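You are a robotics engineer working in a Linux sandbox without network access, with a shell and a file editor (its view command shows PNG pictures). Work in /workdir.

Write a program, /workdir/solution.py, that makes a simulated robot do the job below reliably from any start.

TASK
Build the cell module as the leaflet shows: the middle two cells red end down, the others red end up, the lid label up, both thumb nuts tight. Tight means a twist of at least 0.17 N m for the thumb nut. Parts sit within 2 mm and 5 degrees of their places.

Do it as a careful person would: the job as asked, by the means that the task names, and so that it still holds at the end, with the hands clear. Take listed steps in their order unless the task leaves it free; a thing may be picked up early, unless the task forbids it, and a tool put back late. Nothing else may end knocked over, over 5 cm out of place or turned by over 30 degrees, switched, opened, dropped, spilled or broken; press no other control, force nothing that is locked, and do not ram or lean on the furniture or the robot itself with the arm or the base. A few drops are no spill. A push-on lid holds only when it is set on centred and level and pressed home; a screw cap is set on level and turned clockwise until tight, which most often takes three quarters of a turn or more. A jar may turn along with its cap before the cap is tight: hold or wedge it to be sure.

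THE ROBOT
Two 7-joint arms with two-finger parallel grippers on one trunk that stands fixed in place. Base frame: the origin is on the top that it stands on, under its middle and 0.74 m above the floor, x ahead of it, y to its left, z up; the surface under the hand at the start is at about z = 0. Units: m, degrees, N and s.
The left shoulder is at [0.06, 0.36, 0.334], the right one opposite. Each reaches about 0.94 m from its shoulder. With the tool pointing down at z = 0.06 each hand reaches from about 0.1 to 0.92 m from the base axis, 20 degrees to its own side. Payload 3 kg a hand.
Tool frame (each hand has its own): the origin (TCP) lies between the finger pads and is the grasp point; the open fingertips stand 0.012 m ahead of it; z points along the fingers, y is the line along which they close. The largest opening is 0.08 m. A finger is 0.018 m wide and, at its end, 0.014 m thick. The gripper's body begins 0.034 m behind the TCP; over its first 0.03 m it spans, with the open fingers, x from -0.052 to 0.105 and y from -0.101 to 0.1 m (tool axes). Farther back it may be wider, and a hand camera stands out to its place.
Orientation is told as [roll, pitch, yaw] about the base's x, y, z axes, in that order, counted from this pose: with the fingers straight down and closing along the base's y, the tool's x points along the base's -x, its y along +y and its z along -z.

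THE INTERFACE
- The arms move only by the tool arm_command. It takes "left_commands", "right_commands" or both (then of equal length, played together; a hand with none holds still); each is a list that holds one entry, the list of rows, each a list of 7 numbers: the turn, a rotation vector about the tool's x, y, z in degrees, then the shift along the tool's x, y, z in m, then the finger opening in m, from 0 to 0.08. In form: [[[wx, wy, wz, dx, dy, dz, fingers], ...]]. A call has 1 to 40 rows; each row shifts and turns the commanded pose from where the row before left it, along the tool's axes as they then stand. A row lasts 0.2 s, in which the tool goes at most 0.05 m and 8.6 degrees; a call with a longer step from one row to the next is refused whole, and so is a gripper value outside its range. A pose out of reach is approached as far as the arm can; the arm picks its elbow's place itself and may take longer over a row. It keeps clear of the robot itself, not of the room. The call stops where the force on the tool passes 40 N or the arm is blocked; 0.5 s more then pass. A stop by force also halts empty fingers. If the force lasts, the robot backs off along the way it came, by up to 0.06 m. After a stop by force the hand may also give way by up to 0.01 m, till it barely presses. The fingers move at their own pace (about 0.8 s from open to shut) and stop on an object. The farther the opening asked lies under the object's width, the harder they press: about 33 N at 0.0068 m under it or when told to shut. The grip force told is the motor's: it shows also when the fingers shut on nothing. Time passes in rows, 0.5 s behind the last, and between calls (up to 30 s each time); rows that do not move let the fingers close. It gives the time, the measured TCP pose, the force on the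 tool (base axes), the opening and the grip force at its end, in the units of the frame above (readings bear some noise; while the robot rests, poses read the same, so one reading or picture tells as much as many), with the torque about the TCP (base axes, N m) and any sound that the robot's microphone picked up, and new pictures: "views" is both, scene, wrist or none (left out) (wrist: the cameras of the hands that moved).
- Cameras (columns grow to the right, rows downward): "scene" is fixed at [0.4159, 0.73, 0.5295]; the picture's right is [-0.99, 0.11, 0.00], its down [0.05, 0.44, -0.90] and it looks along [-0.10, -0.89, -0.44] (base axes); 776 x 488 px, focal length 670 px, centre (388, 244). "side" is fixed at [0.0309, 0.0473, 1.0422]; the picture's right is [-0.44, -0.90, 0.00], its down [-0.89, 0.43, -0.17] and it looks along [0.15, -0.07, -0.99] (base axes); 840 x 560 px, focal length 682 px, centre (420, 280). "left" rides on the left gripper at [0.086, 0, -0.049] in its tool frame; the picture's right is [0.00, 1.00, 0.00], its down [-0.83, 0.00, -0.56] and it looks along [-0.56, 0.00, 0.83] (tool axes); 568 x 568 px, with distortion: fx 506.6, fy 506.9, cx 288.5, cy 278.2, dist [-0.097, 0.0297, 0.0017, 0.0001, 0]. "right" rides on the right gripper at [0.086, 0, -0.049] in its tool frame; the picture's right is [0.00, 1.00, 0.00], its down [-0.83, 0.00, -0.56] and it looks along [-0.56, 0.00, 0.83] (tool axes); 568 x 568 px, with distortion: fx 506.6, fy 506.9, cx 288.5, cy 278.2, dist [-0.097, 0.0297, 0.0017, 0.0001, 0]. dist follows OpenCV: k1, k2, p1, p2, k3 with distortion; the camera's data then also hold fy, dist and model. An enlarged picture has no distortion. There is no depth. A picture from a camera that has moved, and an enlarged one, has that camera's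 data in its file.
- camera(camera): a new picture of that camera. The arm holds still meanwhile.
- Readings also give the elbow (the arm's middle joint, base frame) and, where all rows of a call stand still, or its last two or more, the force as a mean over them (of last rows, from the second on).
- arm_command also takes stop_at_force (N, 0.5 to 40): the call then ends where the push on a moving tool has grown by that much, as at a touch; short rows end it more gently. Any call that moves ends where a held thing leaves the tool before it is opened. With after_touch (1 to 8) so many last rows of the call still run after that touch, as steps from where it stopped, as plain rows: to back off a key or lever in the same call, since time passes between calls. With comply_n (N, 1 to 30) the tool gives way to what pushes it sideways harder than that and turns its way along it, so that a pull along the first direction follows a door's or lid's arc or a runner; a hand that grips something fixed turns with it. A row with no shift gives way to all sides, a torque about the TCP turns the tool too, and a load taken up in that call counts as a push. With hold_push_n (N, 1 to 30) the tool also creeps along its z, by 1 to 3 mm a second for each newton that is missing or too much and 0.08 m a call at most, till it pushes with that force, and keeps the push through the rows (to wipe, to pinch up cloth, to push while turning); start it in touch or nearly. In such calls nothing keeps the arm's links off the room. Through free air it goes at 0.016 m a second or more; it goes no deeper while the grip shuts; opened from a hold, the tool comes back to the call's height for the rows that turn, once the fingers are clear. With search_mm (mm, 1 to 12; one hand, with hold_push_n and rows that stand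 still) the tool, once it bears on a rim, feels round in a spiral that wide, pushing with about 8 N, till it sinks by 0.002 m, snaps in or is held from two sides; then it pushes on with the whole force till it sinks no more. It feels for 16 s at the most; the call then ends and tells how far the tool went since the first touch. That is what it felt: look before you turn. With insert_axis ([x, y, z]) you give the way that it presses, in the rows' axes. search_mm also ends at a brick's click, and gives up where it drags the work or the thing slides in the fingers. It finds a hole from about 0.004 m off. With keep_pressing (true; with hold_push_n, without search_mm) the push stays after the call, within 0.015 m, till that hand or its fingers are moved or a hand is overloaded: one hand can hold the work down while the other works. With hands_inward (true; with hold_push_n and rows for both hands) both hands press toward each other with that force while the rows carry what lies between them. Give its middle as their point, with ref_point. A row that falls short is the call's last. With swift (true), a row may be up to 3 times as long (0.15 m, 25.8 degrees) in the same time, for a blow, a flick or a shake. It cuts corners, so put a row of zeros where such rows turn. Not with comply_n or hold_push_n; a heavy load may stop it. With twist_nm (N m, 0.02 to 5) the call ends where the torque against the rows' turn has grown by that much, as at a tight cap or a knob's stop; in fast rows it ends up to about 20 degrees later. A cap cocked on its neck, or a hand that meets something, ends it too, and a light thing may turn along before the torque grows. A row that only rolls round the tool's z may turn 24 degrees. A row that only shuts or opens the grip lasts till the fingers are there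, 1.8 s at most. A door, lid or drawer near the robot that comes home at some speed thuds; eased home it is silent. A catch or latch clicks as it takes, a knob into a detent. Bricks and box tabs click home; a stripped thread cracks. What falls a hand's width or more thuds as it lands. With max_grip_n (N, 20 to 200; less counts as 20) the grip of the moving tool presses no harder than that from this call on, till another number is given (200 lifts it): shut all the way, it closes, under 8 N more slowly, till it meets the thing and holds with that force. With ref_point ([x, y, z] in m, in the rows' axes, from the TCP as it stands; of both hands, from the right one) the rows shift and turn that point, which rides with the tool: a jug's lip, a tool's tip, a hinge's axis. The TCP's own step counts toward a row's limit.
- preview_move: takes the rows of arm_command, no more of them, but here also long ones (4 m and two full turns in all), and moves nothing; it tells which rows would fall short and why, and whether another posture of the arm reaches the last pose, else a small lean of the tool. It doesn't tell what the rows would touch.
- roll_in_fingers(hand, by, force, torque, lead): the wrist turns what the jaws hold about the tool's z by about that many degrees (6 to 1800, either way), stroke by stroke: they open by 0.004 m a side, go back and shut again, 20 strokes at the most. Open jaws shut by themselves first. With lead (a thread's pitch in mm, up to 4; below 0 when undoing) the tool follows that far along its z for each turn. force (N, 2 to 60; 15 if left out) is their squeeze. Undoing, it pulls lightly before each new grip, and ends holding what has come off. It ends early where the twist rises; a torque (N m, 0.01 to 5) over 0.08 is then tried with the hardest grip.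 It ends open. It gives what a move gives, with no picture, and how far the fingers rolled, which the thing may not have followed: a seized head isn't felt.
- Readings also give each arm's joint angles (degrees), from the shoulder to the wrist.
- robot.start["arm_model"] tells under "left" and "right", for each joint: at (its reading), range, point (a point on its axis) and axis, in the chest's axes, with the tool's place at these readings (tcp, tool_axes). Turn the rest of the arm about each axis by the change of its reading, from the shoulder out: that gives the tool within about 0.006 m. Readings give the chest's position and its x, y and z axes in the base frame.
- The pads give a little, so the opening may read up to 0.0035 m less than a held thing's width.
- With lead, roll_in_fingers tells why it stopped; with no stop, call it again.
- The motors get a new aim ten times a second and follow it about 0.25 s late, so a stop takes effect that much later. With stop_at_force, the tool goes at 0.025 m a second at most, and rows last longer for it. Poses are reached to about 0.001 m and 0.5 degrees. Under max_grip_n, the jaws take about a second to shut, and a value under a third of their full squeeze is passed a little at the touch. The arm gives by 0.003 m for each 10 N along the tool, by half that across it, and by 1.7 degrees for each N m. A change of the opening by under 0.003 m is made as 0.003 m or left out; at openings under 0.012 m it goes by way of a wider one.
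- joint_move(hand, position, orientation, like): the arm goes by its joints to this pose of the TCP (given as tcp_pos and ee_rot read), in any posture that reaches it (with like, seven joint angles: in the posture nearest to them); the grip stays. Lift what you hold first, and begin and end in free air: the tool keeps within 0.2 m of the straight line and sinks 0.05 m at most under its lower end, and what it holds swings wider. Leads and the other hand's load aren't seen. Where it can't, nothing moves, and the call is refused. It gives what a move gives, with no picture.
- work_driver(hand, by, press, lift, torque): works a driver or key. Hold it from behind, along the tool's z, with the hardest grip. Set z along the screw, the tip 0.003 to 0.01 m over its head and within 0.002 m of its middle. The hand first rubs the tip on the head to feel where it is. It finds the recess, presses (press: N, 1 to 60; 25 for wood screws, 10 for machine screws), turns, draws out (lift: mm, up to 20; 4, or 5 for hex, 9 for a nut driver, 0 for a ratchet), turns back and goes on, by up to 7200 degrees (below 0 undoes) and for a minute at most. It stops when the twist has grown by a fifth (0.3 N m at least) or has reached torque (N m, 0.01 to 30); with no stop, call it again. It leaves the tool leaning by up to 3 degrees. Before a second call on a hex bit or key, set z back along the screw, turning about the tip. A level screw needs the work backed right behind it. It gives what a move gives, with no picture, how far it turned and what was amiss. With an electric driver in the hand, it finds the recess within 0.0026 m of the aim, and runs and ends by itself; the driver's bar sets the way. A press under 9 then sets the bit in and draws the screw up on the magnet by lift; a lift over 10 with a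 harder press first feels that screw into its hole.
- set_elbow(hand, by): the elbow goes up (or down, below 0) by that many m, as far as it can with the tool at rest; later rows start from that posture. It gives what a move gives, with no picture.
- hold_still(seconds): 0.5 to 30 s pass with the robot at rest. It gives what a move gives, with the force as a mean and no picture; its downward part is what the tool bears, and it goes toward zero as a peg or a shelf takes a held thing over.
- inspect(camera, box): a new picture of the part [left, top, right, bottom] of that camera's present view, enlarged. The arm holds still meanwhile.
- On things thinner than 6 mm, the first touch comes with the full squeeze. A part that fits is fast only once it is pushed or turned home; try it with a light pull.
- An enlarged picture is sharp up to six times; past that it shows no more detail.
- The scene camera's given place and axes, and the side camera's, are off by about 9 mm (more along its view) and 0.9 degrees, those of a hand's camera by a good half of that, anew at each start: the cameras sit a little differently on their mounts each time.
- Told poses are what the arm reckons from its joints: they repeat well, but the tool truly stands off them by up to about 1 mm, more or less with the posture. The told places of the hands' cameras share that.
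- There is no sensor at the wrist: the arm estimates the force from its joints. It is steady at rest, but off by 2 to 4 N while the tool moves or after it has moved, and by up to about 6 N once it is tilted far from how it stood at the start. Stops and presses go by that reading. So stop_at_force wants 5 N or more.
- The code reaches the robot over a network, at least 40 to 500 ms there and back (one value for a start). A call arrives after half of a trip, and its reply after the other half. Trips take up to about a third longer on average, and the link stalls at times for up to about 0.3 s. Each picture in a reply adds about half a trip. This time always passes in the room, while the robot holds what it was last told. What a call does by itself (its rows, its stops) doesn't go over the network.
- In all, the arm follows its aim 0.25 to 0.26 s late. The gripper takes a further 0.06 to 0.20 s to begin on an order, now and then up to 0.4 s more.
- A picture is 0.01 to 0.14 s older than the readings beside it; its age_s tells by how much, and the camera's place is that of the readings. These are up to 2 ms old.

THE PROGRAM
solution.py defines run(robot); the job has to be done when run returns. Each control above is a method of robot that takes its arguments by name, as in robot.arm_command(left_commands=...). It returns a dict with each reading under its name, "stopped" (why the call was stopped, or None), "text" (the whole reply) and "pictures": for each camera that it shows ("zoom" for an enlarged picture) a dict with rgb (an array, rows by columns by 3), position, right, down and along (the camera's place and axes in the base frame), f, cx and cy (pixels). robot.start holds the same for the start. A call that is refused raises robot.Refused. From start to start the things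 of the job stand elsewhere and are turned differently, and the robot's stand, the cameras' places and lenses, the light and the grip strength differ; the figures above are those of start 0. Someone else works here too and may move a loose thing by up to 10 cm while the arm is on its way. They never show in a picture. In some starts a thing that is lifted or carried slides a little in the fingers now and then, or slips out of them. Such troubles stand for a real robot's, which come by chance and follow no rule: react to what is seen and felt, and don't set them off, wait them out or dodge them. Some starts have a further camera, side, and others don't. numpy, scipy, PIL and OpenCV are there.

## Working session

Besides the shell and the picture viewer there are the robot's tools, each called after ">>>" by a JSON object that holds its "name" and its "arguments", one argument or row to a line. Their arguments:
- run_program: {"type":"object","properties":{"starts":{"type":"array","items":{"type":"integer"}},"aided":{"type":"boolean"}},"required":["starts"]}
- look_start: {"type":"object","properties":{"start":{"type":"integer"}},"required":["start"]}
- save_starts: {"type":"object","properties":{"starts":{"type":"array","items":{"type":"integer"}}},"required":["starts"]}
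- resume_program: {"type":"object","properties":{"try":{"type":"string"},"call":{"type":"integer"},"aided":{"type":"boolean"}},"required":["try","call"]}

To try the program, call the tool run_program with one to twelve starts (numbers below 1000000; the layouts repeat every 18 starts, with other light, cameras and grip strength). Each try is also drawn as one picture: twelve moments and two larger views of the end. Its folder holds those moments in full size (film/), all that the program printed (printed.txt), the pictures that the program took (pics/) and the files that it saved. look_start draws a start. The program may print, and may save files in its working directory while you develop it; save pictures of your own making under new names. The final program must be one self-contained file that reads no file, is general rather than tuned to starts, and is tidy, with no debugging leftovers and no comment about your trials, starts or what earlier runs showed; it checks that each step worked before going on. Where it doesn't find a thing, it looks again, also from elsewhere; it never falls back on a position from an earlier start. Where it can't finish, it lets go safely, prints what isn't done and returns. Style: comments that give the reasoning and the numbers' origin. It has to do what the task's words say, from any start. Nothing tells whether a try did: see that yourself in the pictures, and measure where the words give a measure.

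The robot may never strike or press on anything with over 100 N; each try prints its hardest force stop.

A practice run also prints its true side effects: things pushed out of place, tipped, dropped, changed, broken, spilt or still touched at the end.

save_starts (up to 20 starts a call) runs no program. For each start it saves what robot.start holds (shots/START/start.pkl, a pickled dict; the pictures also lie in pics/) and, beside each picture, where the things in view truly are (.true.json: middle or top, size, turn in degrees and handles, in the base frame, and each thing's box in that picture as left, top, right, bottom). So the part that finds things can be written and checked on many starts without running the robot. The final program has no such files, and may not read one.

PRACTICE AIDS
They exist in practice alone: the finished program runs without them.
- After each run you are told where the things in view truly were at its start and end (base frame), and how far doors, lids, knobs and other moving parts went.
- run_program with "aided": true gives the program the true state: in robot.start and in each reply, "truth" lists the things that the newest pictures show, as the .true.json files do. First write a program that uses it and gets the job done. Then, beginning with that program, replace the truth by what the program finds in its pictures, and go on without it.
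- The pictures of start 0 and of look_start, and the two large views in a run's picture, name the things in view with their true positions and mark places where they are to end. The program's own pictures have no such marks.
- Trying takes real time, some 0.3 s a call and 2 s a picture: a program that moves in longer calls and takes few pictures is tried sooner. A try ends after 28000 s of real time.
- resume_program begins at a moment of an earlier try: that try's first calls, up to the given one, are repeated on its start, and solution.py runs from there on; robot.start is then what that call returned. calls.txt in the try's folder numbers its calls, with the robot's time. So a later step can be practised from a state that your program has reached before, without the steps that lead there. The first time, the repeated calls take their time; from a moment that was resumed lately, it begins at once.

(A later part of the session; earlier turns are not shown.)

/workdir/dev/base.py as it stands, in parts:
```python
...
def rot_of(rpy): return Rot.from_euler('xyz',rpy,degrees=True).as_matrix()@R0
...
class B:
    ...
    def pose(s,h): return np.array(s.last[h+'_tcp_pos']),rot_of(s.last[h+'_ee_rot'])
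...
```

```bash
cd /workdir; cat > dev/base2.py <<'E'
class B2(B):
    def __init__(s,robot):
        B.__init__(s,robot); s.cmd={h:s.pose(h) for h in('left','right')}
    def show(s,h,tag=''):
        l=s.last
        print(tag,h,l[h+'_tcp_pos'],l[h+'_ee_rot'],'F',l[h+'_ft_force'],'T',l[h+'_torque'],'o',l[h+'_opening'],l[h+'_grip_force'],'t',l['clock'],l['stopped'],[x for x in l['text'].split('\n') if not x.startswith(('left','right','chest','clock','head'))])
    def sync(s,h): s.cmd[h]=s.pose(h)
    def go(s,h,p,R=None,o=None,step=0.04,deg=8,rest=0,**k):
        p0,Ra=s.cmd[h]
        if R is None:R=Ra
        if o is not None:s.open[h]=o
        rows=s.rows(p0,Ra,np.array(p,float),R,s.open[h],step,deg)+[[0,0,0,0,0,0,s.open[h]]]*rest
        while rows:
            s.last=s.r.arm_command(**{h+'_commands':[rows[:40]]},**k); rows=rows[40:]
            if s.last['stopped']:break
        s.cmd[h]=(np.array(p,float),R)
        s.show(h,'go err %s'%np.round((s.pose(h)[0]-p)*1000,1))
        if s.last['stopped']: s.sync(h)
        return s.last
    def grip(s,h,o,**k):
        s.open[h]=o; s.last=s.r.arm_command(**{h+'_commands':[[[0,0,0,0,0,0,o]]]},**k); s.show(h,'grip')
    def still(s,h,t=.5):
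        s.last=s.r.hold_still(seconds=t); s.show(h,'still')
    def tell(s,name):
        t=s.r.camera(camera='side')['truth']
        for x in t:
            if name in x['name']: print('   ',x)
def yawR(y,p=0): return rot_of([0,p,y])
E
cat dev/base.py dev/base2.py > solution.py; cat >> solution.py <<'E'
def run(robot):
    b=B2(robot); h='left'
    for a in('left','right'):
        p,R=b.pose(a); b.go(a,[p[0]-0.05,p[1],0.38],yawR(0)); b.still(a); b.still(a,1)
    b.last=robot.joint_move(hand='right',position=[0.3,-0.4,0.3],orientation=[0,0,0]); print(b.last['text']); b.still('right'); b.sync('right')
    C=np.array([.2850,-.0547,0]); cy=-91.25; Rc=Rot.from_euler('z',cy,degrees=True).as_matrix()
    cells=[((.3018,.1757,.076),(0,-.0125),0,-50),((.3636,.2686,.076),(0,.0125),0,-50),((.3079,.2252,.076),(-.025,-.0125),0,-50),((.3575,.2191,.076),(-.025,.0125),0,-50),((.437,.116,.07),(.025,-.0125),0,0),((.101,.123,.07),(.025,.0125),0,-90)]
    for i,(c,pk,_,gy) in enumerate(cells):
        c=np.array(c)
        b.go(h,[c[0],c[1],.19],yawR(gy),o=.04)
        b.go(h,c+[0,0,-.007],rest=1)
        b.grip(h,0.0,max_grip_n=30)
        b.go(h,[c[0],c[1],.19],views='wrist')
        P=C+Rc@[*pk,0]
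        b.go(h,P+[0,0,.19],yawR(cy+90))
        b.go(h,P+[0,0,.112],rest=2,views='wrist')
        b.go(h,P+[0,0,.088],step=.005,stop_at_force=8)
        b.grip(h,.028)
        b.go(h,P+[0,0,.15],views='wrist')
        b.tell('c')
    b.go(h,[.3,.3,.3],yawR(0),o=.08)
    h='right'
    C=np.array([.2852,-.0552,0])
    for c,gy,th in(((.21016,-.25246),64.93,.008),((.35788,-.24333),76.34,.012)):
        b.go(h,[*c,.15],yawR(gy),o=.08)
        b.go(h,[*c,.0135],rest=1,views='wrist')
        b.grip(h,0.0,max_grip_n=30)
        b.go(h,[*c,.15],views='wrist')
        b.go(h,C+[0,0,.15],yawR(cy+180))
        b.go(h,C+[0,0,.119],rest=2,views='wrist')
        b.go(h,C+[0,0,.0735+.0135+(0.008 if th>.01 else 0)-.001],step=.003,stop_at_force=8,views='wrist')
        b.grip(h,.07)
        b.go(h,C+[0,0,.16],views='wrist')
        b.tell('')
    for c,sx in(((.2794,.0928),1),((.4291,.0113),-1)):
        b.go(h,[*c,.15],yawR(45),o=.05)
        b.go(h,[*c,.0135],rest=1,views='wrist')
        b.grip(h,0.0,max_grip_n=20)
        b.go(h,[*c,.15],views='wrist')
        P=C+Rc@[sx*.049,0,0]
        b.go(h,P+[0,0,.15],yawR(45))
        b.go(h,P+[0,0,.119],rest=2,views='wrist')
        b.go(h,P+[0,0,.112],step=.001,stop_at_force=5,views='wrist')
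        for k in range(3):
            b.last=robot.roll_in_fingers(hand=h,by=1440,lead=1.0,torque=.25); b.show(h,'roll'); print(b.last['text']); b.sync(h)
            b.tell('nut'); b.tell('case')
        b.open[h]=.04
        b.go(h,P+[0,0,.16],views='wrist')
E
```

```text
(no output)
```

>>> {"name": "run_program", "arguments": {
  "starts": [3],
  "aided": true
}}

```text
start 3: the program ran to its end; ended at 214 s after 123 calls; force stops 0; side effects: pressed on wallx- with the arm or base; picture: runs/004_start3/film.png
truly, at the start (base frame, m): cell case middle [0.285, -0.055, 0.051], turned -91.0 degrees; battery cell middle [0.101, 0.123, 0.035], turned 79.0 degrees; battery cell middle [0.308, 0.225, 0.041], turned -97.0 degrees; battery cell middle [0.364, 0.269, 0.041], turned -97.0 degrees; battery cell middle [0.302, 0.176, 0.041], turned -97.0 degrees; battery cell middle [0.358, 0.219, 0.041], turned -97.0 degrees; battery cell middle [0.437, 0.116, 0.035], turned 167.0 degrees; contact plate middle [0.21, -0.252, 0.004], turned 65.0 degrees; module lid middle [0.358, -0.243, 0.006], turned 76.0 degrees; thumb nut middle [0.279, 0.093, 0.007], turned -135.0 degrees; thumb nut middle [0.429, 0.012, 0.007], turned 61.0 degrees; leaflet middle [0.59, -0.085, 0.133], turned -89.0 degrees; cell block middle [0.333, 0.222, 0.012], turned -97.0 degrees
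truly, at the end (base frame, m): cell case middle [0.284, -0.055, 0.051], turned -90.0 degrees; battery cell middle [0.101, 0.123, 0.035], turned 79.0 degrees; battery cell middle [0.272, -0.03, 0.039], turned -48.0 degrees; battery cell middle [0.297, -0.055, 0.039], turned -47.0 degrees; battery cell middle [0.272, -0.055, 0.039], turned -48.0 degrees; battery cell middle [0.297, -0.03, 0.039], turned -48.0 degrees; battery cell middle [0.272, -0.08, 0.039], turned 167.0 degrees; contact plate middle [0.21, -0.252, 0.004], turned 65.0 degrees; module lid middle [0.358, -0.243, 0.006], turned 76.0 degrees; thumb nut middle [0.279, 0.093, 0.007], turned -135.0 degrees; thumb nut middle [0.429, 0.012, 0.007], turned 61.0 degrees; cell block middle [0.332, 0.223, 0.012], turned -97.0 degrees
t', 'centre': [0.429, 0.012, 0.007], 'size': [0.025, 0.025, 0.013], 'yaw': 61.0, 'tilt': 0, 'foot_top_z': [0.0, 0.013]}
    {'name': 'cell case', 'centre': [0.284, -0.055, 0.051], 'size': [0.116, 0.054, 0.103], 'yaw': -90.0, 'tilt': 0, 'foot_top_z': [0.0, 0.103]}
roll right [0.2782, -0.3936, 0.2496] [-10.5, 4.9, 2.1] F [1.0, -2.0, -1.1] T [0.15, 0.07, 0.08] o 0.0 24.8 t 209.7 the jaws are shut, and hold nothing ['the right forearm leant on something, up to 20 N', 'hardest press of base, trunk or arm so far: 345 N', 'stops so far: 29', 'fingers rolled: 0.0', 'strokes: 0', 'stopped: the jaws are shut, and hold nothing']
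clock: 209.7
left_tcp_pos: [0.2983, 0.2958, 0.4157]
left_ee_rot: [0.6, -0.1, 2.0]
left_ft_force: [-0.5, 1.3, -0.5]
left_torque: [0.08, -0.22, -0.2]
left_opening: 0.0797
left_grip_force: 0.0
left_joint angles: [-19.5, -65.4, 22.2, 152.0, 19.5, 91.3, -7.3]
left_elbow: [-0.1699, 0.2451, 0.5349]
right_tcp_pos: [0.2782, -0.3936, 0.2496]
right_ee_rot: [-10.5, 4.9, 2.1]
right_ft_force: [1.0, -2.0, -1.1]
right_torque: [0.15, 0.07, 0.08]
right_opening: 0.0
right_grip_force: 24.8
right_joint angles: [30.9, -68.0, -34.3, 174.5, -40.6, 81.6, 26.9]
right_elbow: [-0.1461, -0.537, 0.515]
the right forearm leant on something, up to 20 N
chest position: [-0.0001, 0.0003, 0.3339]
chest axes: [[1.0, 0.0, -0.0001], [0.0, 1.0, -0.0005], [0.0001, 0.0005, 1.0]]
head pan, tilt: [-11.6, 68.3]
hardest press of base, trunk or arm so far: 345 N
stops so far: 29
fingers rolled: 0.0
strokes: 0
stopped: the jaws are shut, and hold nothing
    {'name': 'thumb nut', 'centre': [0.279, 0.093, 0.007], 'size': [0.025, 0.025, 0.013], 'yaw': -135.0, 'tilt': 0, 'foot_top_z': [0.0, 0.013]}
    {'name': 'thumb nut', 'centre': [0.429, 0.012, 0.007], 'size': [0.025, 0.025, 0.013], 'yaw': 61.0, 'tilt': 0, 'foot_top_z': [0.0, 0.013]}
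    {'name': 'cell case', 'centre': [0.284, -0.055, 0.051], 'size': [0.116, 0.054, 0.103], 'yaw': -90.0, 'tilt': 0, 'foot_top_z': [0.0, 0.103]}
go err [  -8.7 -388.7   89.2] right [0.2776, -0.3949, 0.2492] [-10.8, 5.1, 1.5] F [1.5, -1.5, -0.5] T [0.16, 0.06, -0.04] o 0.04 0.1 t 213.1 stopped in row 1 (right hand): the arm was blocked (forearm on something outside); the commanded pose is now the measured one ['the right forearm leant on something, up to 53 N', 'hardest press of base, trunk or arm so far: 345 N', 'stops so far: 30', 'stopped in row 1 (right hand): the arm was blocked (forearm on something outside); the commanded pose is now the measured one']
```

```bash
cd /workdir; d=$(ls -d runs/* | tail -1); grep -v "^ *{\|^left_\|^right_\|^chest\|^head" $d/printed.txt | cut -c1-330 | sed "s/'//g;s/, /,/g"
```

```text
go err [-0.8 -0.3  0.1] left [0.4825,0.3284,0.3801] [0.0,-0.2,0.1] F [-1.4,-0.2,-0.3] T [0.15,-0.08,-0.14] o 0.08 0.2 t 1.6 None []
still left [0.4829,0.3283,0.3796] [0.0,0.0,0.1] F [-1.1,0.1,-0.1] T [0.1,-0.07,-0.12] o 0.08 0.0 t 3.0 None []
still left [0.4829,0.3283,0.3796] [0.0,0.0,0.1] F [-1.3,0.0,-0.1] T [0.12,-0.07,-0.13] o 0.08 0.0 t 4.9 None []
go err [-0.2  0.  -0.4] right [0.4933,-0.1637,0.3796] [0.0,-0.1,0.0] F [-0.5,-0.9,-0.9] T [0.11,-0.26,-0.14] o 0.08 0.1 t 6.5 None []
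still right [0.4934,-0.1637,0.3795] [0.0,0.0,-0.1] F [-0.3,-1.0,-1.1] T [0.09,-0.28,-0.13] o 0.08 0.1 t 7.9 None []
still right [0.4934,-0.1637,0.3795] [0.0,0.0,-0.1] F [-0.5,-0.9,-0.9] T [0.07,-0.31,-0.14] o 0.08 0.1 t 9.8 None []
clock: 13.4
the right forearm leant on something,up to 109 N
hardest press of base,trunk or arm so far: 109 N
stops so far: 1
stopped (right hand): the arm was blocked (forearm on something outside); the commanded pose is now the measured one
still right [0.3285,-0.4021,0.3448] [-2.8,-1.3,-4.6] F [0.4,-1.5,0.6] T [0.11,-0.05,-0.01] o 0.08 0.1 t 14.8 None [hardest press of base,trunk or arm so far: 109 N,stops so far: 1]
go err [-0.9 -0.9 -0.3] left [0.3009,0.1748,0.1897] [0.2,0.1,-50.1] F [-0.6,0.3,0.2] T [0.19,-0.06,0.02] o 0.04 0.0 t 17.3 None [hardest press of base,trunk or arm so far: 109 N,stops so far: 1]
go err [-1.  -0.1 -1.3] left [0.3008,0.1756,0.0677] [0.0,0.1,-49.9] F [-0.3,0.3,-0.4] T [-0.03,0.09,0.05] o 0.04 0.2 t 19.2 None [hardest press of base,trunk or arm so far: 109 N,stops so far: 1]
grip left [0.3013,0.1754,0.0681] [0.0,0.0,-49.9] F [0.2,0.2,-0.4] T [0.01,0.1,0.04] o 0.0208 29.6 t 21.1 None [hardest press of base,trunk or arm so far: 109 N,stops so far: 1]
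go err [-1.2 -0.9 -1.2] left [0.3006,0.1748,0.1888] [0.0,0.0,-49.9] F [0.9,-0.5,-2.2] T [0.25,0.02,-0.31] o 0.0208 28.8 t 22.8 None [hardest press of base,trunk or arm so far: 109 N,stops so far: 1]
go err [-0.5 -1.4 -0.8] left [0.272,-0.0558,0.1892] [0.0,-0.1,-1.4] F [-1.2,1.6,-0.7] T [-0.18,0.0,-0.22] o 0.0208 28.8 t 25.2 None [hardest press of base,trunk or arm so far: 109 N,stops so far: 1]
go err [-0.5 -0.6 -1. ] left [0.272,-0.055,0.111] [0.0,-0.2,-1.4] F [-1.0,1.3,-1.2] T [-0.18,-0.28,-0.15] o 0.0208 28.7 t 26.9 None [hardest press of base,trunk or arm so far: 109 N,stops so far: 1]
go err [-0.5 -0.6 -1. ] left [0.272,-0.055,0.087] [0.1,-0.1,-1.4] F [-1.4,1.6,-0.9] T [0.05,-0.3,-0.14] o 0.0208 28.5 t 29.0 None [hardest press of base,trunk or arm so far: 109 N,stops so far: 1]
grip left [0.272,-0.0549,0.0871] [0.0,-0.2,-1.4] F [-1.5,1.3,-0.1] T [0.01,-0.29,-0.14] o 0.0276 0.0 t 30.9 None [hardest press of base,trunk or arm so far: 109 N,stops so far: 1]
go err [-1.2 -0.4 -0.9] left [0.2713,-0.0548,0.1491] [0.0,-0.2,-1.4] F [-1.1,0.9,-0.2] T [0.08,-0.22,-0.21] o 0.0276 0.1 t 32.3 None [hardest press of base,trunk or arm so far: 109 N,stops so far: 1]
go err [ 0.2 -0.2 -0.9] left [0.3638,0.2684,0.1891] [-0.2,-0.3,-50.2] F [0.1,1.5,0.4] T [0.13,-0.16,-0.18] o 0.0397 0.1 t 35.7 None [hardest press of base,trunk or arm so far: 109 N,stops so far: 1]
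go err [ 0.4 -0.6 -1.4] left [0.364,0.268,0.0676] [0.0,-0.1,-50.0] F [-1.4,0.9,-0.6] T [-0.06,-0.26,-0.02] o 0.0397 0.1 t 37.6 None [hardest press of base,trunk or arm so far: 109 N,stops so far: 1]
grip left [0.3639,0.2681,0.0674] [0.0,-0.1,-50.0] F [-1.7,0.9,-0.3] T [-0.08,-0.22,-0.02] o 0.0208 28.9 t 39.6 None [hardest press of base,trunk or arm so far: 109 N,stops so far: 1]
go err [-0.6 -0.6 -1.6] left [0.363,0.268,0.1884] [0.0,-0.1,-50.0] F [0.1,-1.4,-0.6] T [0.43,0.1,-0.28] o 0.0208 28.8 t 41.3 None [hardest press of base,trunk or arm so far: 109 N,stops so far: 1]
go err [-1.  -1.3 -1.3] left [0.2965,-0.0563,0.1887] [-0.1,0.2,-1.6] F [-0.2,-0.2,-0.9] T [0.26,0.0,-0.14] o 0.0208 28.6 t 44.2 None [hardest press of base,trunk or arm so far: 109 N,stops so far: 1]
go err [-0.6 -0.7 -0.9] left [0.2969,-0.0557,0.1111] [-0.1,0.1,-1.2] F [0.0,1.5,-0.9] T [0.11,-0.18,-0.13] o 0.0208 29.0 t 45.9 None [hardest press of base,trunk or arm so far: 109 N,stops so far: 1]
go err [-0.1 -0.5 -1.4] left [0.2974,-0.0555,0.0866] [-0.1,0.1,-1.2] F [-0.5,2.6,-0.1] T [0.07,-0.21,0.05] o 0.0208 29.0 t 48.1 None [hardest press of base,trunk or arm so far: 109 N,stops so far: 1]
grip left [0.2974,-0.0555,0.0867] [-0.1,0.1,-1.2] F [-0.5,2.6,0.6] T [0.06,-0.2,0.05] o 0.0276 0.1 t 49.9 None [hardest press of base,trunk or arm so far: 109 N,stops so far: 1]
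go err [-0.6 -0.7 -0.9] left [0.2969,-0.0557,0.1491] [-0.2,0.0,-1.2] F [0.3,-1.0,0.4] T [0.29,-0.07,-0.17] o 0.0276 0.0 t 51.3 None [hardest press of base,trunk or arm so far: 109 N,stops so far: 1]
go err [-0.3 -0.7 -1. ] left [0.3076,0.2245,0.189] [-0.3,-0.2,-50.2] F [-0.6,-0.3,0.3] T [0.21,-0.33,-0.29] o 0.0397 0.2 t 54.9 None [hardest press of base,trunk or arm so far: 109 N,stops so far: 1]
go err [ 0.  -0.9 -1.4] left [0.3079,0.2243,0.0676] [0.0,0.2,-50.1] F [-0.4,1.2,0.0] T [-0.08,-0.14,-0.11] o 0.0397 0.0 t 57.3 None [hardest press of base,trunk or arm so far: 109 N,stops so far: 1]
grip left [0.3077,0.2243,0.0676] [-0.1,0.2,-50.1] F [-0.3,1.1,0.7] T [-0.06,-0.12,-0.11] o 0.0208 28.4 t 59.3 None [hardest press of base,trunk or arm so far: 109 N,stops so far: 1]
go err [-1.  -1.  -1.4] left [0.3069,0.2242,0.1886] [0.0,0.2,-50.1] F [-0.5,0.0,-2.0] T [0.08,-0.03,-0.11] o 0.0208 28.6 t 61.6 None [hardest press of base,trunk or arm so far: 109 N,stops so far: 1]
go err [-0.4 -1.  -2. ] left [0.2726,-0.0304,0.188] [0.1,0.1,-1.6] F [0.0,0.6,-1.8] T [0.08,0.09,-0.21] o 0.0208 28.9 t 64.1 None [hardest press of base,trunk or arm so far: 109 N,stops so far: 1]
go err [-0.1 -0.4 -1.4] left [0.2729,-0.0298,0.1106] [0.0,0.1,-1.6] F [-0.6,0.1,-1.0] T [0.22,-0.12,-0.22] o 0.0208 29.1 t 65.8 None [hardest press of base,trunk or arm so far: 109 N,stops so far: 1]
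go err [-0.1 -0.8 -0.9] left [0.2729,-0.0302,0.0871] [0.2,-0.1,-1.6] F [-1.2,1.8,1.6] T [0.13,-0.15,0.14] o 0.0208 28.3 t 67.9 None [hardest press of base,trunk or arm so far: 109 N,stops so far: 1]
grip left [0.2729,-0.0301,0.087] [0.2,-0.1,-1.5] F [-0.4,1.6,0.8] T [0.05,-0.03,0.1] o 0.0276 0.0 t 69.2 None [hardest press of base,trunk or arm so far: 109 N,stops so far: 1]
go err [-0.1 -0.6 -0.9] left [0.2729,-0.03,0.1491] [0.1,-0.1,-1.5] F [-0.4,0.7,0.1] T [0.02,-0.06,-0.31] o 0.0276 0.1 t 70.5 None [hardest press of base,trunk or arm so far: 109 N,stops so far: 1]
go err [-0.6 -1.2 -1.3] left [0.3569,0.2179,0.1887] [-0.3,-0.2,-50.3] F [0.0,1.3,0.2] T [-0.08,-0.33,-0.17] o 0.0397 0.0 t 73.6 None [hardest press of base,trunk or arm so far: 109 N,stops so far: 1]
go err [-0.4 -1.6 -1.9] left [0.3571,0.2175,0.0671] [0.1,0.2,-50.1] F [-0.9,0.6,-0.6] T [0.13,-0.15,-0.17] o 0.0397 0.0 t 76.1 None [hardest press of base,trunk or arm so far: 109 N,stops so far: 1]
grip left [0.3573,0.2185,0.067] [0.1,0.2,-50.1] F [-0.7,0.8,-0.1] T [0.09,-0.09,-0.23] o 0.0208 26.2 t 78.5 None [hardest press of base,trunk or arm so far: 109 N,stops so far: 1]
go err [ 0.  -0.7 -1.4] left [0.3575,0.2184,0.1886] [0.1,0.2,-50.1] F [-1.1,-0.4,-2.9] T [0.27,-0.08,-0.06] o 0.0208 25.5 t 81.7 None [hardest press of base,trunk or arm so far: 109 N,stops so far: 1]
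go err [ 0.1 -0.8 -2.4] left [0.2981,-0.0308,0.1876] [0.1,0.2,-1.5] F [0.3,0.5,-0.2] T [0.08,0.11,-0.16] o 0.0208 25.4 t 84.3 None [hardest press of base,trunk or arm so far: 109 N,stops so far: 1]
go err [-0.9 -1.1 -0.9] left [0.2971,-0.0311,0.1111] [0.0,0.1,-1.6] F [-1.2,1.5,-0.8] T [0.22,-0.13,-0.23] o 0.0208 25.5 t 86.8 None [hardest press of base,trunk or arm so far: 109 N,stops so far: 1]
go err [-0.  -0.5 -0.9] left [0.298,-0.0305,0.0871] [0.0,0.0,-1.5] F [2.2,2.0,0.3] T [0.04,-0.18,-0.07] o 0.0208 26.1 t 89.1 None [hardest press of base,trunk or arm so far: 109 N,stops so far: 1]
grip left [0.2977,-0.0307,0.0868] [0.0,-0.1,-1.6] F [-0.2,1.1,0.8] T [0.01,-0.09,-0.06] o 0.0279 0.0 t 90.3 None [hardest press of base,trunk or arm so far: 109 N,stops so far: 1]
go err [-0.6 -0.8 -1.6] left [0.2974,-0.0308,0.1484] [-0.1,-0.1,-1.6] F [0.0,1.6,-0.1] T [-0.18,0.09,-0.28] o 0.0279 0.0 t 91.7 None [hardest press of base,trunk or arm so far: 109 N,stops so far: 1]
go err [-0.2 -0.9 -1. ] left [0.4368,0.1151,0.189] [-0.1,0.3,-0.1] F [0.1,0.6,-0.1] T [0.14,-0.17,-0.22] o 0.0397 0.0 t 94.7 None [hardest press of base,trunk or arm so far: 109 N,stops so far: 1]
go err [-1.  -1.1 -1.2] left [0.436,0.1149,0.0618] [0.0,0.2,-0.1] F [-1.3,0.0,-0.4] T [0.15,-0.22,-0.1] o 0.0397 0.0 t 96.5 None [hardest press of base,trunk or arm so far: 109 N,stops so far: 1]
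grip left [0.4359,0.1149,0.0617] [0.0,0.2,-0.1] F [-1.4,0.0,-0.3] T [0.13,-0.24,-0.1] o 0.0205 26.0 t 99.2 None [hardest press of base,trunk or arm so far: 109 N,stops so far: 1]
go err [-0.4 -0.9 -1.1] left [0.4366,0.1151,0.1889] [0.0,0.2,-0.1] F [-0.3,0.1,-1.8] T [0.13,-0.15,-0.2] o 0.0205 25.4 t 100.8 None [hardest press of base,trunk or arm so far: 109 N,stops so far: 1]
go err [-1.4 -1.  -1. ] left [0.2706,-0.0804,0.189] [0.1,0.0,-1.5] F [-0.5,0.6,-0.6] T [0.03,-0.05,-0.18] o 0.0205 26.0 t 103.3 None [hardest press of base,trunk or arm so far: 109 N,stops so far: 1]
go err [-1.2 -0.5 -1.5] left [0.2708,-0.0799,0.1105] [0.1,0.1,-1.4] F [0.0,1.1,-0.4] T [0.02,-0.03,-0.05] o 0.0205 26.2 t 105.0 None [hardest press of base,trunk or arm so far: 109 N,stops so far: 1]
go err [-0.6 -1.1 -1.4] left [0.2714,-0.0805,0.0866] [0.1,0.1,-1.4] F [-2.3,1.4,-1.2] T [0.0,-0.07,0.12] o 0.0205 26.3 t 107.1 None [hardest press of base,trunk or arm so far: 109 N,stops so far: 1]
grip left [0.2714,-0.0804,0.0867] [0.1,0.1,-1.4] F [-1.7,0.9,-0.3] T [-0.01,-0.13,0.11] o 0.0276 0.1 t 108.4 None [hardest press of base,trunk or arm so far: 109 N,stops so far: 1]
go err [-0.7 -1.3 -1. ] left [0.2713,-0.0807,0.149] [0.0,0.1,-1.5] F [-1.5,-0.1,-0.5] T [0.1,-0.17,-0.23] o 0.0276 0.2 t 109.8 None [hardest press of base,trunk or arm so far: 109 N,stops so far: 1]
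go err [ 4.7 -6.6 -2.1] left [0.1057,0.1164,0.1879] [0.0,0.1,-87.8] F [-0.7,0.7,0.5] T [0.11,-0.18,-0.3] o 0.0394 0.2 t 114.2 None [hardest press of base,trunk or arm so far: 109 N,stops so far: 1]
go err [  4.4  -9.  115.4] left [0.1054,0.114,0.1784] [-0.1,0.3,-87.8] F [-0.1,0.1,-0.7] T [0.12,0.0,-0.25] o 0.0394 0.0 t 115.5 None [hardest press of base,trunk or arm so far: 109 N,stops so far: 1]
grip left [0.1055,0.1141,0.1783] [-0.1,0.3,-87.8] F [-0.1,0.2,-0.8] T [0.12,0.0,-0.26] o 0.0 15.9 t 117.8 None [hardest press of base,trunk or arm so far: 109 N,stops so far: 1]
go err [  5.   -9.7 115.1] left [0.106,0.1133,0.3051] [-0.1,0.3,-87.8] F [-0.2,2.2,0.6] T [-0.09,-0.05,-0.21] o 0.0 16.2 t 119.7 None [hardest press of base,trunk or arm so far: 109 N,stops so far: 1]
go err [ 12.9  -1.9 113.1] left [0.3099,-0.0819,0.3031] [0.5,0.1,1.1] F [-1.7,1.2,-0.3] T [-0.02,-0.37,-0.16] o 0.0 16.6 t 123.2 None [hardest press of base,trunk or arm so far: 109 N,stops so far: 1]
go err [ 12.7  -1.3 112.8] left [0.3097,-0.0813,0.2248] [0.4,0.2,1.0] F [0.3,1.0,-0.1] T [-0.09,-0.26,-0.16] o 0.0 15.9 t 124.9 None [hardest press of base,trunk or arm so far: 109 N,stops so far: 1]
go err [ 12.7  -1.5 112.9] left [0.3097,-0.0815,0.2009] [0.4,0.2,1.0] F [-0.5,1.7,-0.2] T [-0.1,-0.17,-0.02] o 0.0 16.1 t 127.0 None [hardest press of base,trunk or arm so far: 109 N,stops so far: 1]
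grip left [0.3096,-0.0815,0.201] [0.4,0.1,1.0] F [-0.5,1.6,-0.2] T [-0.09,-0.18,-0.01] o 0.0279 0.1 t 128.5 None [hardest press of base,trunk or arm so far: 109 N,stops so far: 1]
go err [ 12.3  -1.4 112.7] left [0.3093,-0.0814,0.2627] [0.3,0.1,1.0] F [0.9,0.2,0.2] T [0.04,-0.03,-0.27] o 0.0279 0.0 t 129.8 None [hardest press of base,trunk or arm so far: 109 N,stops so far: 1]
go err [ -2.3  -3.2 115.2] left [0.2977,0.2968,0.4152] [0.3,-0.1,1.9] F [0.6,1.3,-1.7] T [0.04,-0.28,-0.35] o 0.0797 0.1 t 133.6 None [hardest press of base,trunk or arm so far: 109 N,stops so far: 1]
go err [  95.8 -122.3  156.7] right [0.306,-0.3748,0.3067] [-2.7,-0.3,8.2] F [-0.1,-2.4,0.4] T [0.3,-0.12,-0.07] o 0.08 0.1 t 136.5 stopped in row 4 (right hand): the arm was blocked (forearm on something outside); the commanded pose is now the measured one [the right forearm leant on something,up to 71 N,hardest pr
go err [  81.9 -113.4  256.3] right [0.2921,-0.3659,0.2698] [-3.8,0.6,7.6] F [-0.2,-0.9,1.9] T [0.3,-0.13,-0.03] o 0.08 0.0 t 139.1 stopped in row 2 (right hand): the arm was blocked (forearm on something outside); the commanded pose is now the measured one [the right forearm leant on something,up to 218 N,hardest p
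grip right [0.2924,-0.3663,0.2697] [-3.9,0.6,7.5] F [-0.1,-1.1,2.2] T [0.23,-0.19,-0.05] o 0.0 25.0 t 142.6 None [the right forearm leant on something,up to 35 N,hardest press of base,trunk or arm so far: 217 N,stops so far: 3]
go err [  82.  -114.8  119.4] right [0.2922,-0.3673,0.2694] [-4.1,0.7,7.4] F [0.1,-0.9,1.2] T [0.09,-0.16,-0.06] o 0.0 24.9 t 144.6 stopped in row 1 (right hand): the arm was blocked (forearm on something outside); the commanded pose is now the measured one [the right forearm leant on something,up to 33 N,hardest pr
go err [   4.9 -312.2  113.6] right [0.2901,-0.3674,0.2636] [-4.9,1.5,7.2] F [0.3,-0.6,1.1] T [0.12,0.05,0.03] o 0.0 25.1 t 147.2 stopped in row 2 (right hand): the arm was blocked (forearm on something outside); the commanded pose is now the measured one [the right forearm leant on something,up to 347 N,hardest pre
go err [   4.7 -313.7  143.6] right [0.2899,-0.3689,0.2626] [-5.3,1.7,6.7] F [-0.3,-0.5,0.6] T [0.06,-0.01,0.1] o 0.0 25.4 t 148.3 stopped in row 1 (right hand): the arm was blocked (forearm on something outside); the commanded pose is now the measured one [the right forearm leant on something,up to 50 N,hardest pre
go err [   4.1 -315.   175.2] right [0.2893,-0.3702,0.2612] [-5.6,1.8,6.6] F [-0.2,-0.4,0.8] T [0.13,0.05,0.13] o 0.0 24.9 t 150.6 stopped in row 2 (right hand): the arm was blocked (forearm on something outside); the commanded pose is now the measured one [the right forearm leant on something,up to 42 N,hardest pre
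grip right [0.2891,-0.3708,0.2606] [-5.7,1.8,6.6] F [-0.2,-0.5,0.7] T [0.11,0.07,0.13] o 0.0694 0.0 t 152.4 None [the right forearm leant on something,up to 29 N,hardest press of base,trunk or arm so far: 345 N,stops so far: 7]
go err [   3.7 -316.5  100.6] right [0.2889,-0.3717,0.2606] [-5.9,1.9,6.4] F [-0.5,-0.7,0.9] T [0.19,-0.01,0.12] o 0.0694 0.0 t 153.6 stopped in row 1 (right hand): the arm was blocked (forearm on something outside); the commanded pose is now the measured one [the right forearm leant on something,up to 34 N,hardest 
go err [ -69.  -129.5  110. ] right [0.2889,-0.3728,0.26] [-6.1,2.0,6.3] F [-0.2,-0.6,0.8] T [0.15,0.03,0.06] o 0.08 0.0 t 155.4 stopped in row 1 (right hand): the arm was blocked (forearm on something outside); the commanded pose is now the measured one [the right forearm leant on something,up to 35 N,hardest press
go err [ -69.5 -130.3  246. ] right [0.2884,-0.3736,0.2595] [-6.3,2.2,6.2] F [0.0,-0.6,0.9] T [0.19,0.04,0.07] o 0.08 0.1 t 156.5 stopped in row 1 (right hand): the arm was blocked (forearm on something outside); the commanded pose is now the measured one [the right forearm leant on something,up to 35 N,hardest pres
grip right [0.2877,-0.3741,0.2589] [-6.1,2.4,6.2] F [-0.3,-0.8,0.9] T [0.16,-0.05,0.23] o 0.0 26.5 t 160.1 None [the right forearm leant on something,up to 37 N,hardest press of base,trunk or arm so far: 345 N,stops so far: 10]
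go err [ -70.2 -131.7  108.8] right [0.2877,-0.375,0.2588] [-6.3,2.5,5.8] F [0.0,-1.1,0.8] T [0.11,0.0,0.17] o 0.0 26.1 t 161.2 stopped in row 1 (right hand): the arm was blocked (forearm on something outside); the commanded pose is now the measured one [the right forearm leant on something,up to 37 N,hardest press 
go err [   1.1 -321.4  107.7] right [0.2863,-0.3766,0.2577] [-6.7,2.8,5.7] F [0.0,-1.1,0.9] T [0.06,-0.01,0.22] o 0.0 25.4 t 162.7 stopped in row 1 (right hand): the arm was blocked (forearm on something outside); the commanded pose is now the measured one [the right forearm leant on something,up to 44 N,hardest pre
go err [   0.5 -322.5  137.6] right [0.2857,-0.3777,0.2566] [-6.9,3.0,5.5] F [-0.1,-1.0,0.7] T [0.11,0.01,0.25] o 0.0 26.0 t 164.2 stopped in row 1 (right hand): the arm was blocked (forearm on something outside); the commanded pose is now the measured one [the right forearm leant on something,up to 46 N,hardest pre
go err [ 2.000e-01 -3.233e+02  1.620e+02] right [0.2854,-0.3785,0.256] [-7.2,3.1,5.3] F [0.0,-0.7,0.6] T [0.17,0.01,0.21] o 0.0 26.2 t 165.5 stopped in row 2 (right hand): the arm was blocked (forearm on something outside); the commanded pose is now the measured one [the right forearm leant on something,up to 39 N,h
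grip right [0.2851,-0.3794,0.2555] [-7.3,3.1,5.3] F [0.0,-0.5,0.7] T [0.14,0.01,0.18] o 0.0698 0.1 t 168.0 None [the right forearm leant on something,up to 41 N,hardest press of base,trunk or arm so far: 345 N,stops so far: 14]
go err [  -0.5 -325.5   94.8] right [0.2847,-0.3807,0.2548] [-7.6,3.2,4.9] F [0.4,-0.9,0.5] T [0.18,0.07,0.14] o 0.0698 0.0 t 170.6 stopped in row 1 (right hand): the arm was blocked (forearm on something outside); the commanded pose is now the measured one [the right forearm leant on something,up to 48 N,hardest pr
go err [   5.2 -473.9  104.7] right [0.2846,-0.3811,0.2547] [-7.6,3.3,4.8] F [0.6,-1.1,0.3] T [0.19,0.11,0.17] o 0.0518 0.1 t 172.4 stopped in row 1 (right hand): the arm was blocked (forearm on something outside); the commanded pose is now the measured one [the right forearm leant on something,up to 39 N,hardest pr
go err [   4.9 -475.   240.7] right [0.2843,-0.3822,0.2542] [-7.9,3.4,4.5] F [0.2,-0.6,0.2] T [0.21,0.06,0.22] o 0.0499 0.0 t 173.8 stopped in row 1 (right hand): the arm was blocked (forearm on something outside); the commanded pose is now the measured one [the right forearm leant on something,up to 46 N,hardest pr
grip right [0.2839,-0.3827,0.254] [-7.9,3.6,4.3] F [0.2,-1.1,-0.1] T [0.22,-0.01,0.17] o 0.018 0.1 t 176.3 stopped in row 1 (right hand): the arm was blocked (forearm on something outside); the commanded pose is now the measured one [the right forearm leant on something,up to 41 N,hardest press of base,trunk or arm
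go err [   3.9 -476.4  103.7] right [0.2833,-0.3836,0.2537] [-8.0,3.8,4.1] F [0.6,-0.9,-0.4] T [0.2,0.0,0.15] o 0.0 23.7 t 177.4 stopped in row 1 (right hand): the arm was blocked (forearm on something outside); the commanded pose is now the measured one [the right forearm leant on something,up to 31 N,hardest press
go err [  -1.8 -280.1  103.5] right [0.2823,-0.3843,0.2535] [-8.3,4.0,3.8] F [0.5,-1.1,-0.5] T [0.23,0.0,0.1] o 0.0 23.6 t 178.7 stopped in row 1 (right hand): the arm was blocked (forearm on something outside); the commanded pose is now the measured one [the right forearm leant on something,up to 35 N,hardest press
go err [  -2.9 -281.8  133.2] right [0.2812,-0.386,0.2522] [-8.7,4.3,3.4] F [0.4,-1.3,-0.3] T [0.21,-0.02,0.14] o 0.0 24.0 t 180.9 stopped in row 1 (right hand): the arm was blocked (forearm on something outside); the commanded pose is now the measured one [the right forearm leant on something,up to 49 N,hardest pre
go err [  -3.2 -282.4  140.2] right [0.2809,-0.3866,0.2522] [-8.9,4.4,3.2] F [0.4,-1.3,-0.1] T [0.25,0.0,0.14] o 0.0 23.5 t 182.5 stopped in row 2 (right hand): the arm was blocked (forearm on something outside); the commanded pose is now the measured one [the right forearm leant on something,up to 43 N,hardest pres
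roll right [0.2807,-0.3867,0.252] [-8.9,4.4,3.3] F [0.3,-1.4,-0.2] T [0.23,0.0,0.18] o 0.0 23.5 t 184.0 the jaws are shut,and hold nothing [the right forearm leant on something,up to 32 N,hardest press of base,trunk or arm so far: 345 N,stops so far: 22,fingers rolled: 0.0,strokes: 0,stopped: the jaws 
clock: 184.0
the right forearm leant on something,up to 32 N
hardest press of base,trunk or arm so far: 345 N
stops so far: 22
fingers rolled: 0.0
strokes: 0
stopped: the jaws are shut,and hold nothing
roll right [0.2807,-0.3867,0.252] [-8.9,4.4,3.3] F [0.4,-1.5,-0.2] T [0.26,-0.02,0.13] o 0.0 24.2 t 186.3 the jaws are shut,and hold nothing [the right forearm leant on something,up to 16 N,hardest press of base,trunk or arm so far: 345 N,stops so far: 22,fingers rolled: 0.0,strokes: 0,stopped: the jaw
clock: 186.3
the right forearm leant on something,up to 16 N
hardest press of base,trunk or arm so far: 345 N
stops so far: 22
fingers rolled: 0.0
strokes: 0
stopped: the jaws are shut,and hold nothing
roll right [0.2807,-0.3867,0.252] [-8.9,4.4,3.3] F [0.3,-1.5,-0.2] T [0.24,-0.01,0.15] o 0.0 23.7 t 188.8 the jaws are shut,and hold nothing [the right forearm leant on something,up to 16 N,hardest press of base,trunk or arm so far: 345 N,stops so far: 22,fingers rolled: 0.0,strokes: 0,stopped: the jaw
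clock: 188.8
the right forearm leant on something,up to 16 N
hardest press of base,trunk or arm so far: 345 N
stops so far: 22
fingers rolled: 0.0
strokes: 0
stopped: the jaws are shut,and hold nothing
go err [  -3.7 -284.1   91.7] right [0.2804,-0.3883,0.2517] [-9.2,4.5,3.0] F [0.1,-1.5,-0.6] T [0.21,-0.15,0.13] o 0.04 0.1 t 191.3 stopped in row 1 (right hand): the arm was blocked (forearm on something outside); the commanded pose is now the measured one [the right forearm leant on something,up to 47 N,hardest pr
go err [-148.7 -399.9  101.4] right [0.2804,-0.3886,0.2514] [-9.3,4.5,2.8] F [0.1,-1.6,-1.0] T [0.19,-0.2,0.11] o 0.0499 0.1 t 192.6 stopped in row 1 (right hand): the arm was blocked (forearm on something outside); the commanded pose is now the measured one [the right forearm leant on something,up to 55 N,hardest p
go err [-148.5 -400.1  237.7] right [0.2806,-0.3888,0.2512] [-9.3,4.5,2.8] F [0.0,-1.8,-1.0] T [0.2,-0.18,0.1] o 0.0499 0.0 t 194.1 stopped in row 1 (right hand): the arm was blocked (forearm on something outside); the commanded pose is now the measured one [the right forearm leant on something,up to 55 N,hardest pr
grip right [0.2807,-0.3895,0.2508] [-9.4,4.3,2.8] F [0.2,-1.7,-1.1] T [0.18,-0.18,0.11] o 0.0 24.6 t 197.8 None [the right forearm leant on something,up to 40 N,hardest press of base,trunk or arm so far: 345 N,stops so far: 25]
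go err [-148.1 -401.6  101.3] right [0.281,-0.3903,0.2513] [-9.6,4.3,2.4] F [0.2,-1.7,-0.9] T [0.19,-0.21,0.05] o 0.0 24.7 t 199.0 stopped in row 1 (right hand): the arm was blocked (forearm on something outside); the commanded pose is now the measured one [the right forearm leant on something,up to 38 N,hardest pre
go err [  -6.  -385.4  101. ] right [0.2803,-0.3916,0.251] [-10.0,4.5,2.3] F [0.3,-1.8,-1.1] T [0.19,-0.15,0.08] o 0.0 24.8 t 200.6 stopped in row 1 (right hand): the arm was blocked (forearm on something outside); the commanded pose is now the measured one [the right forearm leant on something,up to 43 N,hardest pr
go err [  -6.7 -386.   131.4] right [0.2796,-0.3922,0.2504] [-10.2,4.7,2.2] F [0.5,-1.9,-0.9] T [0.19,-0.08,0.1] o 0.0 25.2 t 201.9 stopped in row 1 (right hand): the arm was blocked (forearm on something outside); the commanded pose is now the measured one [the right forearm leant on something,up to 47 N,hardest pr
go err [  -7.8 -387.3  137.8] right [0.2785,-0.3935,0.2498] [-10.5,4.9,2.0] F [0.9,-2.0,-1.1] T [0.16,0.07,0.07] o 0.0 25.3 t 203.6 stopped in row 2 (right hand): the arm was blocked (forearm on something outside); the commanded pose is now the measured one [the right forearm leant on something,up to 46 N,hardest pr
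roll right [0.2782,-0.3935,0.2495] [-10.5,4.9,2.1] F [1.2,-1.7,-0.8] T [0.15,0.1,0.08] o 0.0 25.2 t 205.0 the jaws are shut,and hold nothing [the right forearm leant on something,up to 29 N,hardest press of base,trunk or arm so far: 345 N,stops so far: 29,fingers rolled: 0.0,strokes: 0,stopped: the jaw
clock: 205.0
the right forearm leant on something,up to 29 N
hardest press of base,trunk or arm so far: 345 N
stops so far: 29
fingers rolled: 0.0
strokes: 0
stopped: the jaws are shut,and hold nothing
roll right [0.2782,-0.3936,0.2496] [-10.5,4.9,2.1] F [1.1,-2.0,-0.9] T [0.15,0.08,0.08] o 0.0 24.8 t 207.4 the jaws are shut,and hold nothing [the right forearm leant on something,up to 20 N,hardest press of base,trunk or arm so far: 345 N,stops so far: 29,fingers rolled: 0.0,strokes: 0,stopped: the ja
clock: 207.4
the right forearm leant on something,up to 20 N
hardest press of base,trunk or arm so far: 345 N
stops so far: 29
fingers rolled: 0.0
strokes: 0
stopped: the jaws are shut,and hold nothing
roll right [0.2782,-0.3936,0.2496] [-10.5,4.9,2.1] F [1.0,-2.0,-1.1] T [0.15,0.07,0.08] o 0.0 24.8 t 209.7 the jaws are shut,and hold nothing [the right forearm leant on something,up to 20 N,hardest press of base,trunk or arm so far: 345 N,stops so far: 29,fingers rolled: 0.0,strokes: 0,stopped: the ja
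clock: 209.7
the right forearm leant on something,up to 20 N
hardest press of base,trunk or arm so far: 345 N
stops so far: 29
fingers rolled: 0.0
strokes: 0
stopped: the jaws are shut,and hold nothing
go err [  -8.7 -388.7   89.2] right [0.2776,-0.3949,0.2492] [-10.8,5.1,1.5] F [1.5,-1.5,-0.5] T [0.16,0.06,-0.04] o 0.04 0.1 t 213.1 stopped in row 1 (right hand): the arm was blocked (forearm on something outside); the commanded pose is now the measured one [the right forearm leant on something,up to 53 N,hardest p
```

```bash
cd /workdir; python3 -c "
import pickle,cv2,numpy as np
ims=[]
for s in range(18):
    st=pickle.load(open(f'shots/{s}/start.pkl','rb'))
    im=cv2.resize(st['pictures']['side']['rgb'][:,:,::-1],(480,320),interpolation=cv2.INTER_AREA)
    cv2.putText(im,str(s),(10,30),0,1,(0,255,255),2)
    ims.append(im)
ims+=[ims[0]*0]*2
cv2.imwrite('v/a.jpg',np.vstack([np.hstack(ims[i:i+4]) for i in range(0,20,4)]))
"
```

```text
(no output)
```

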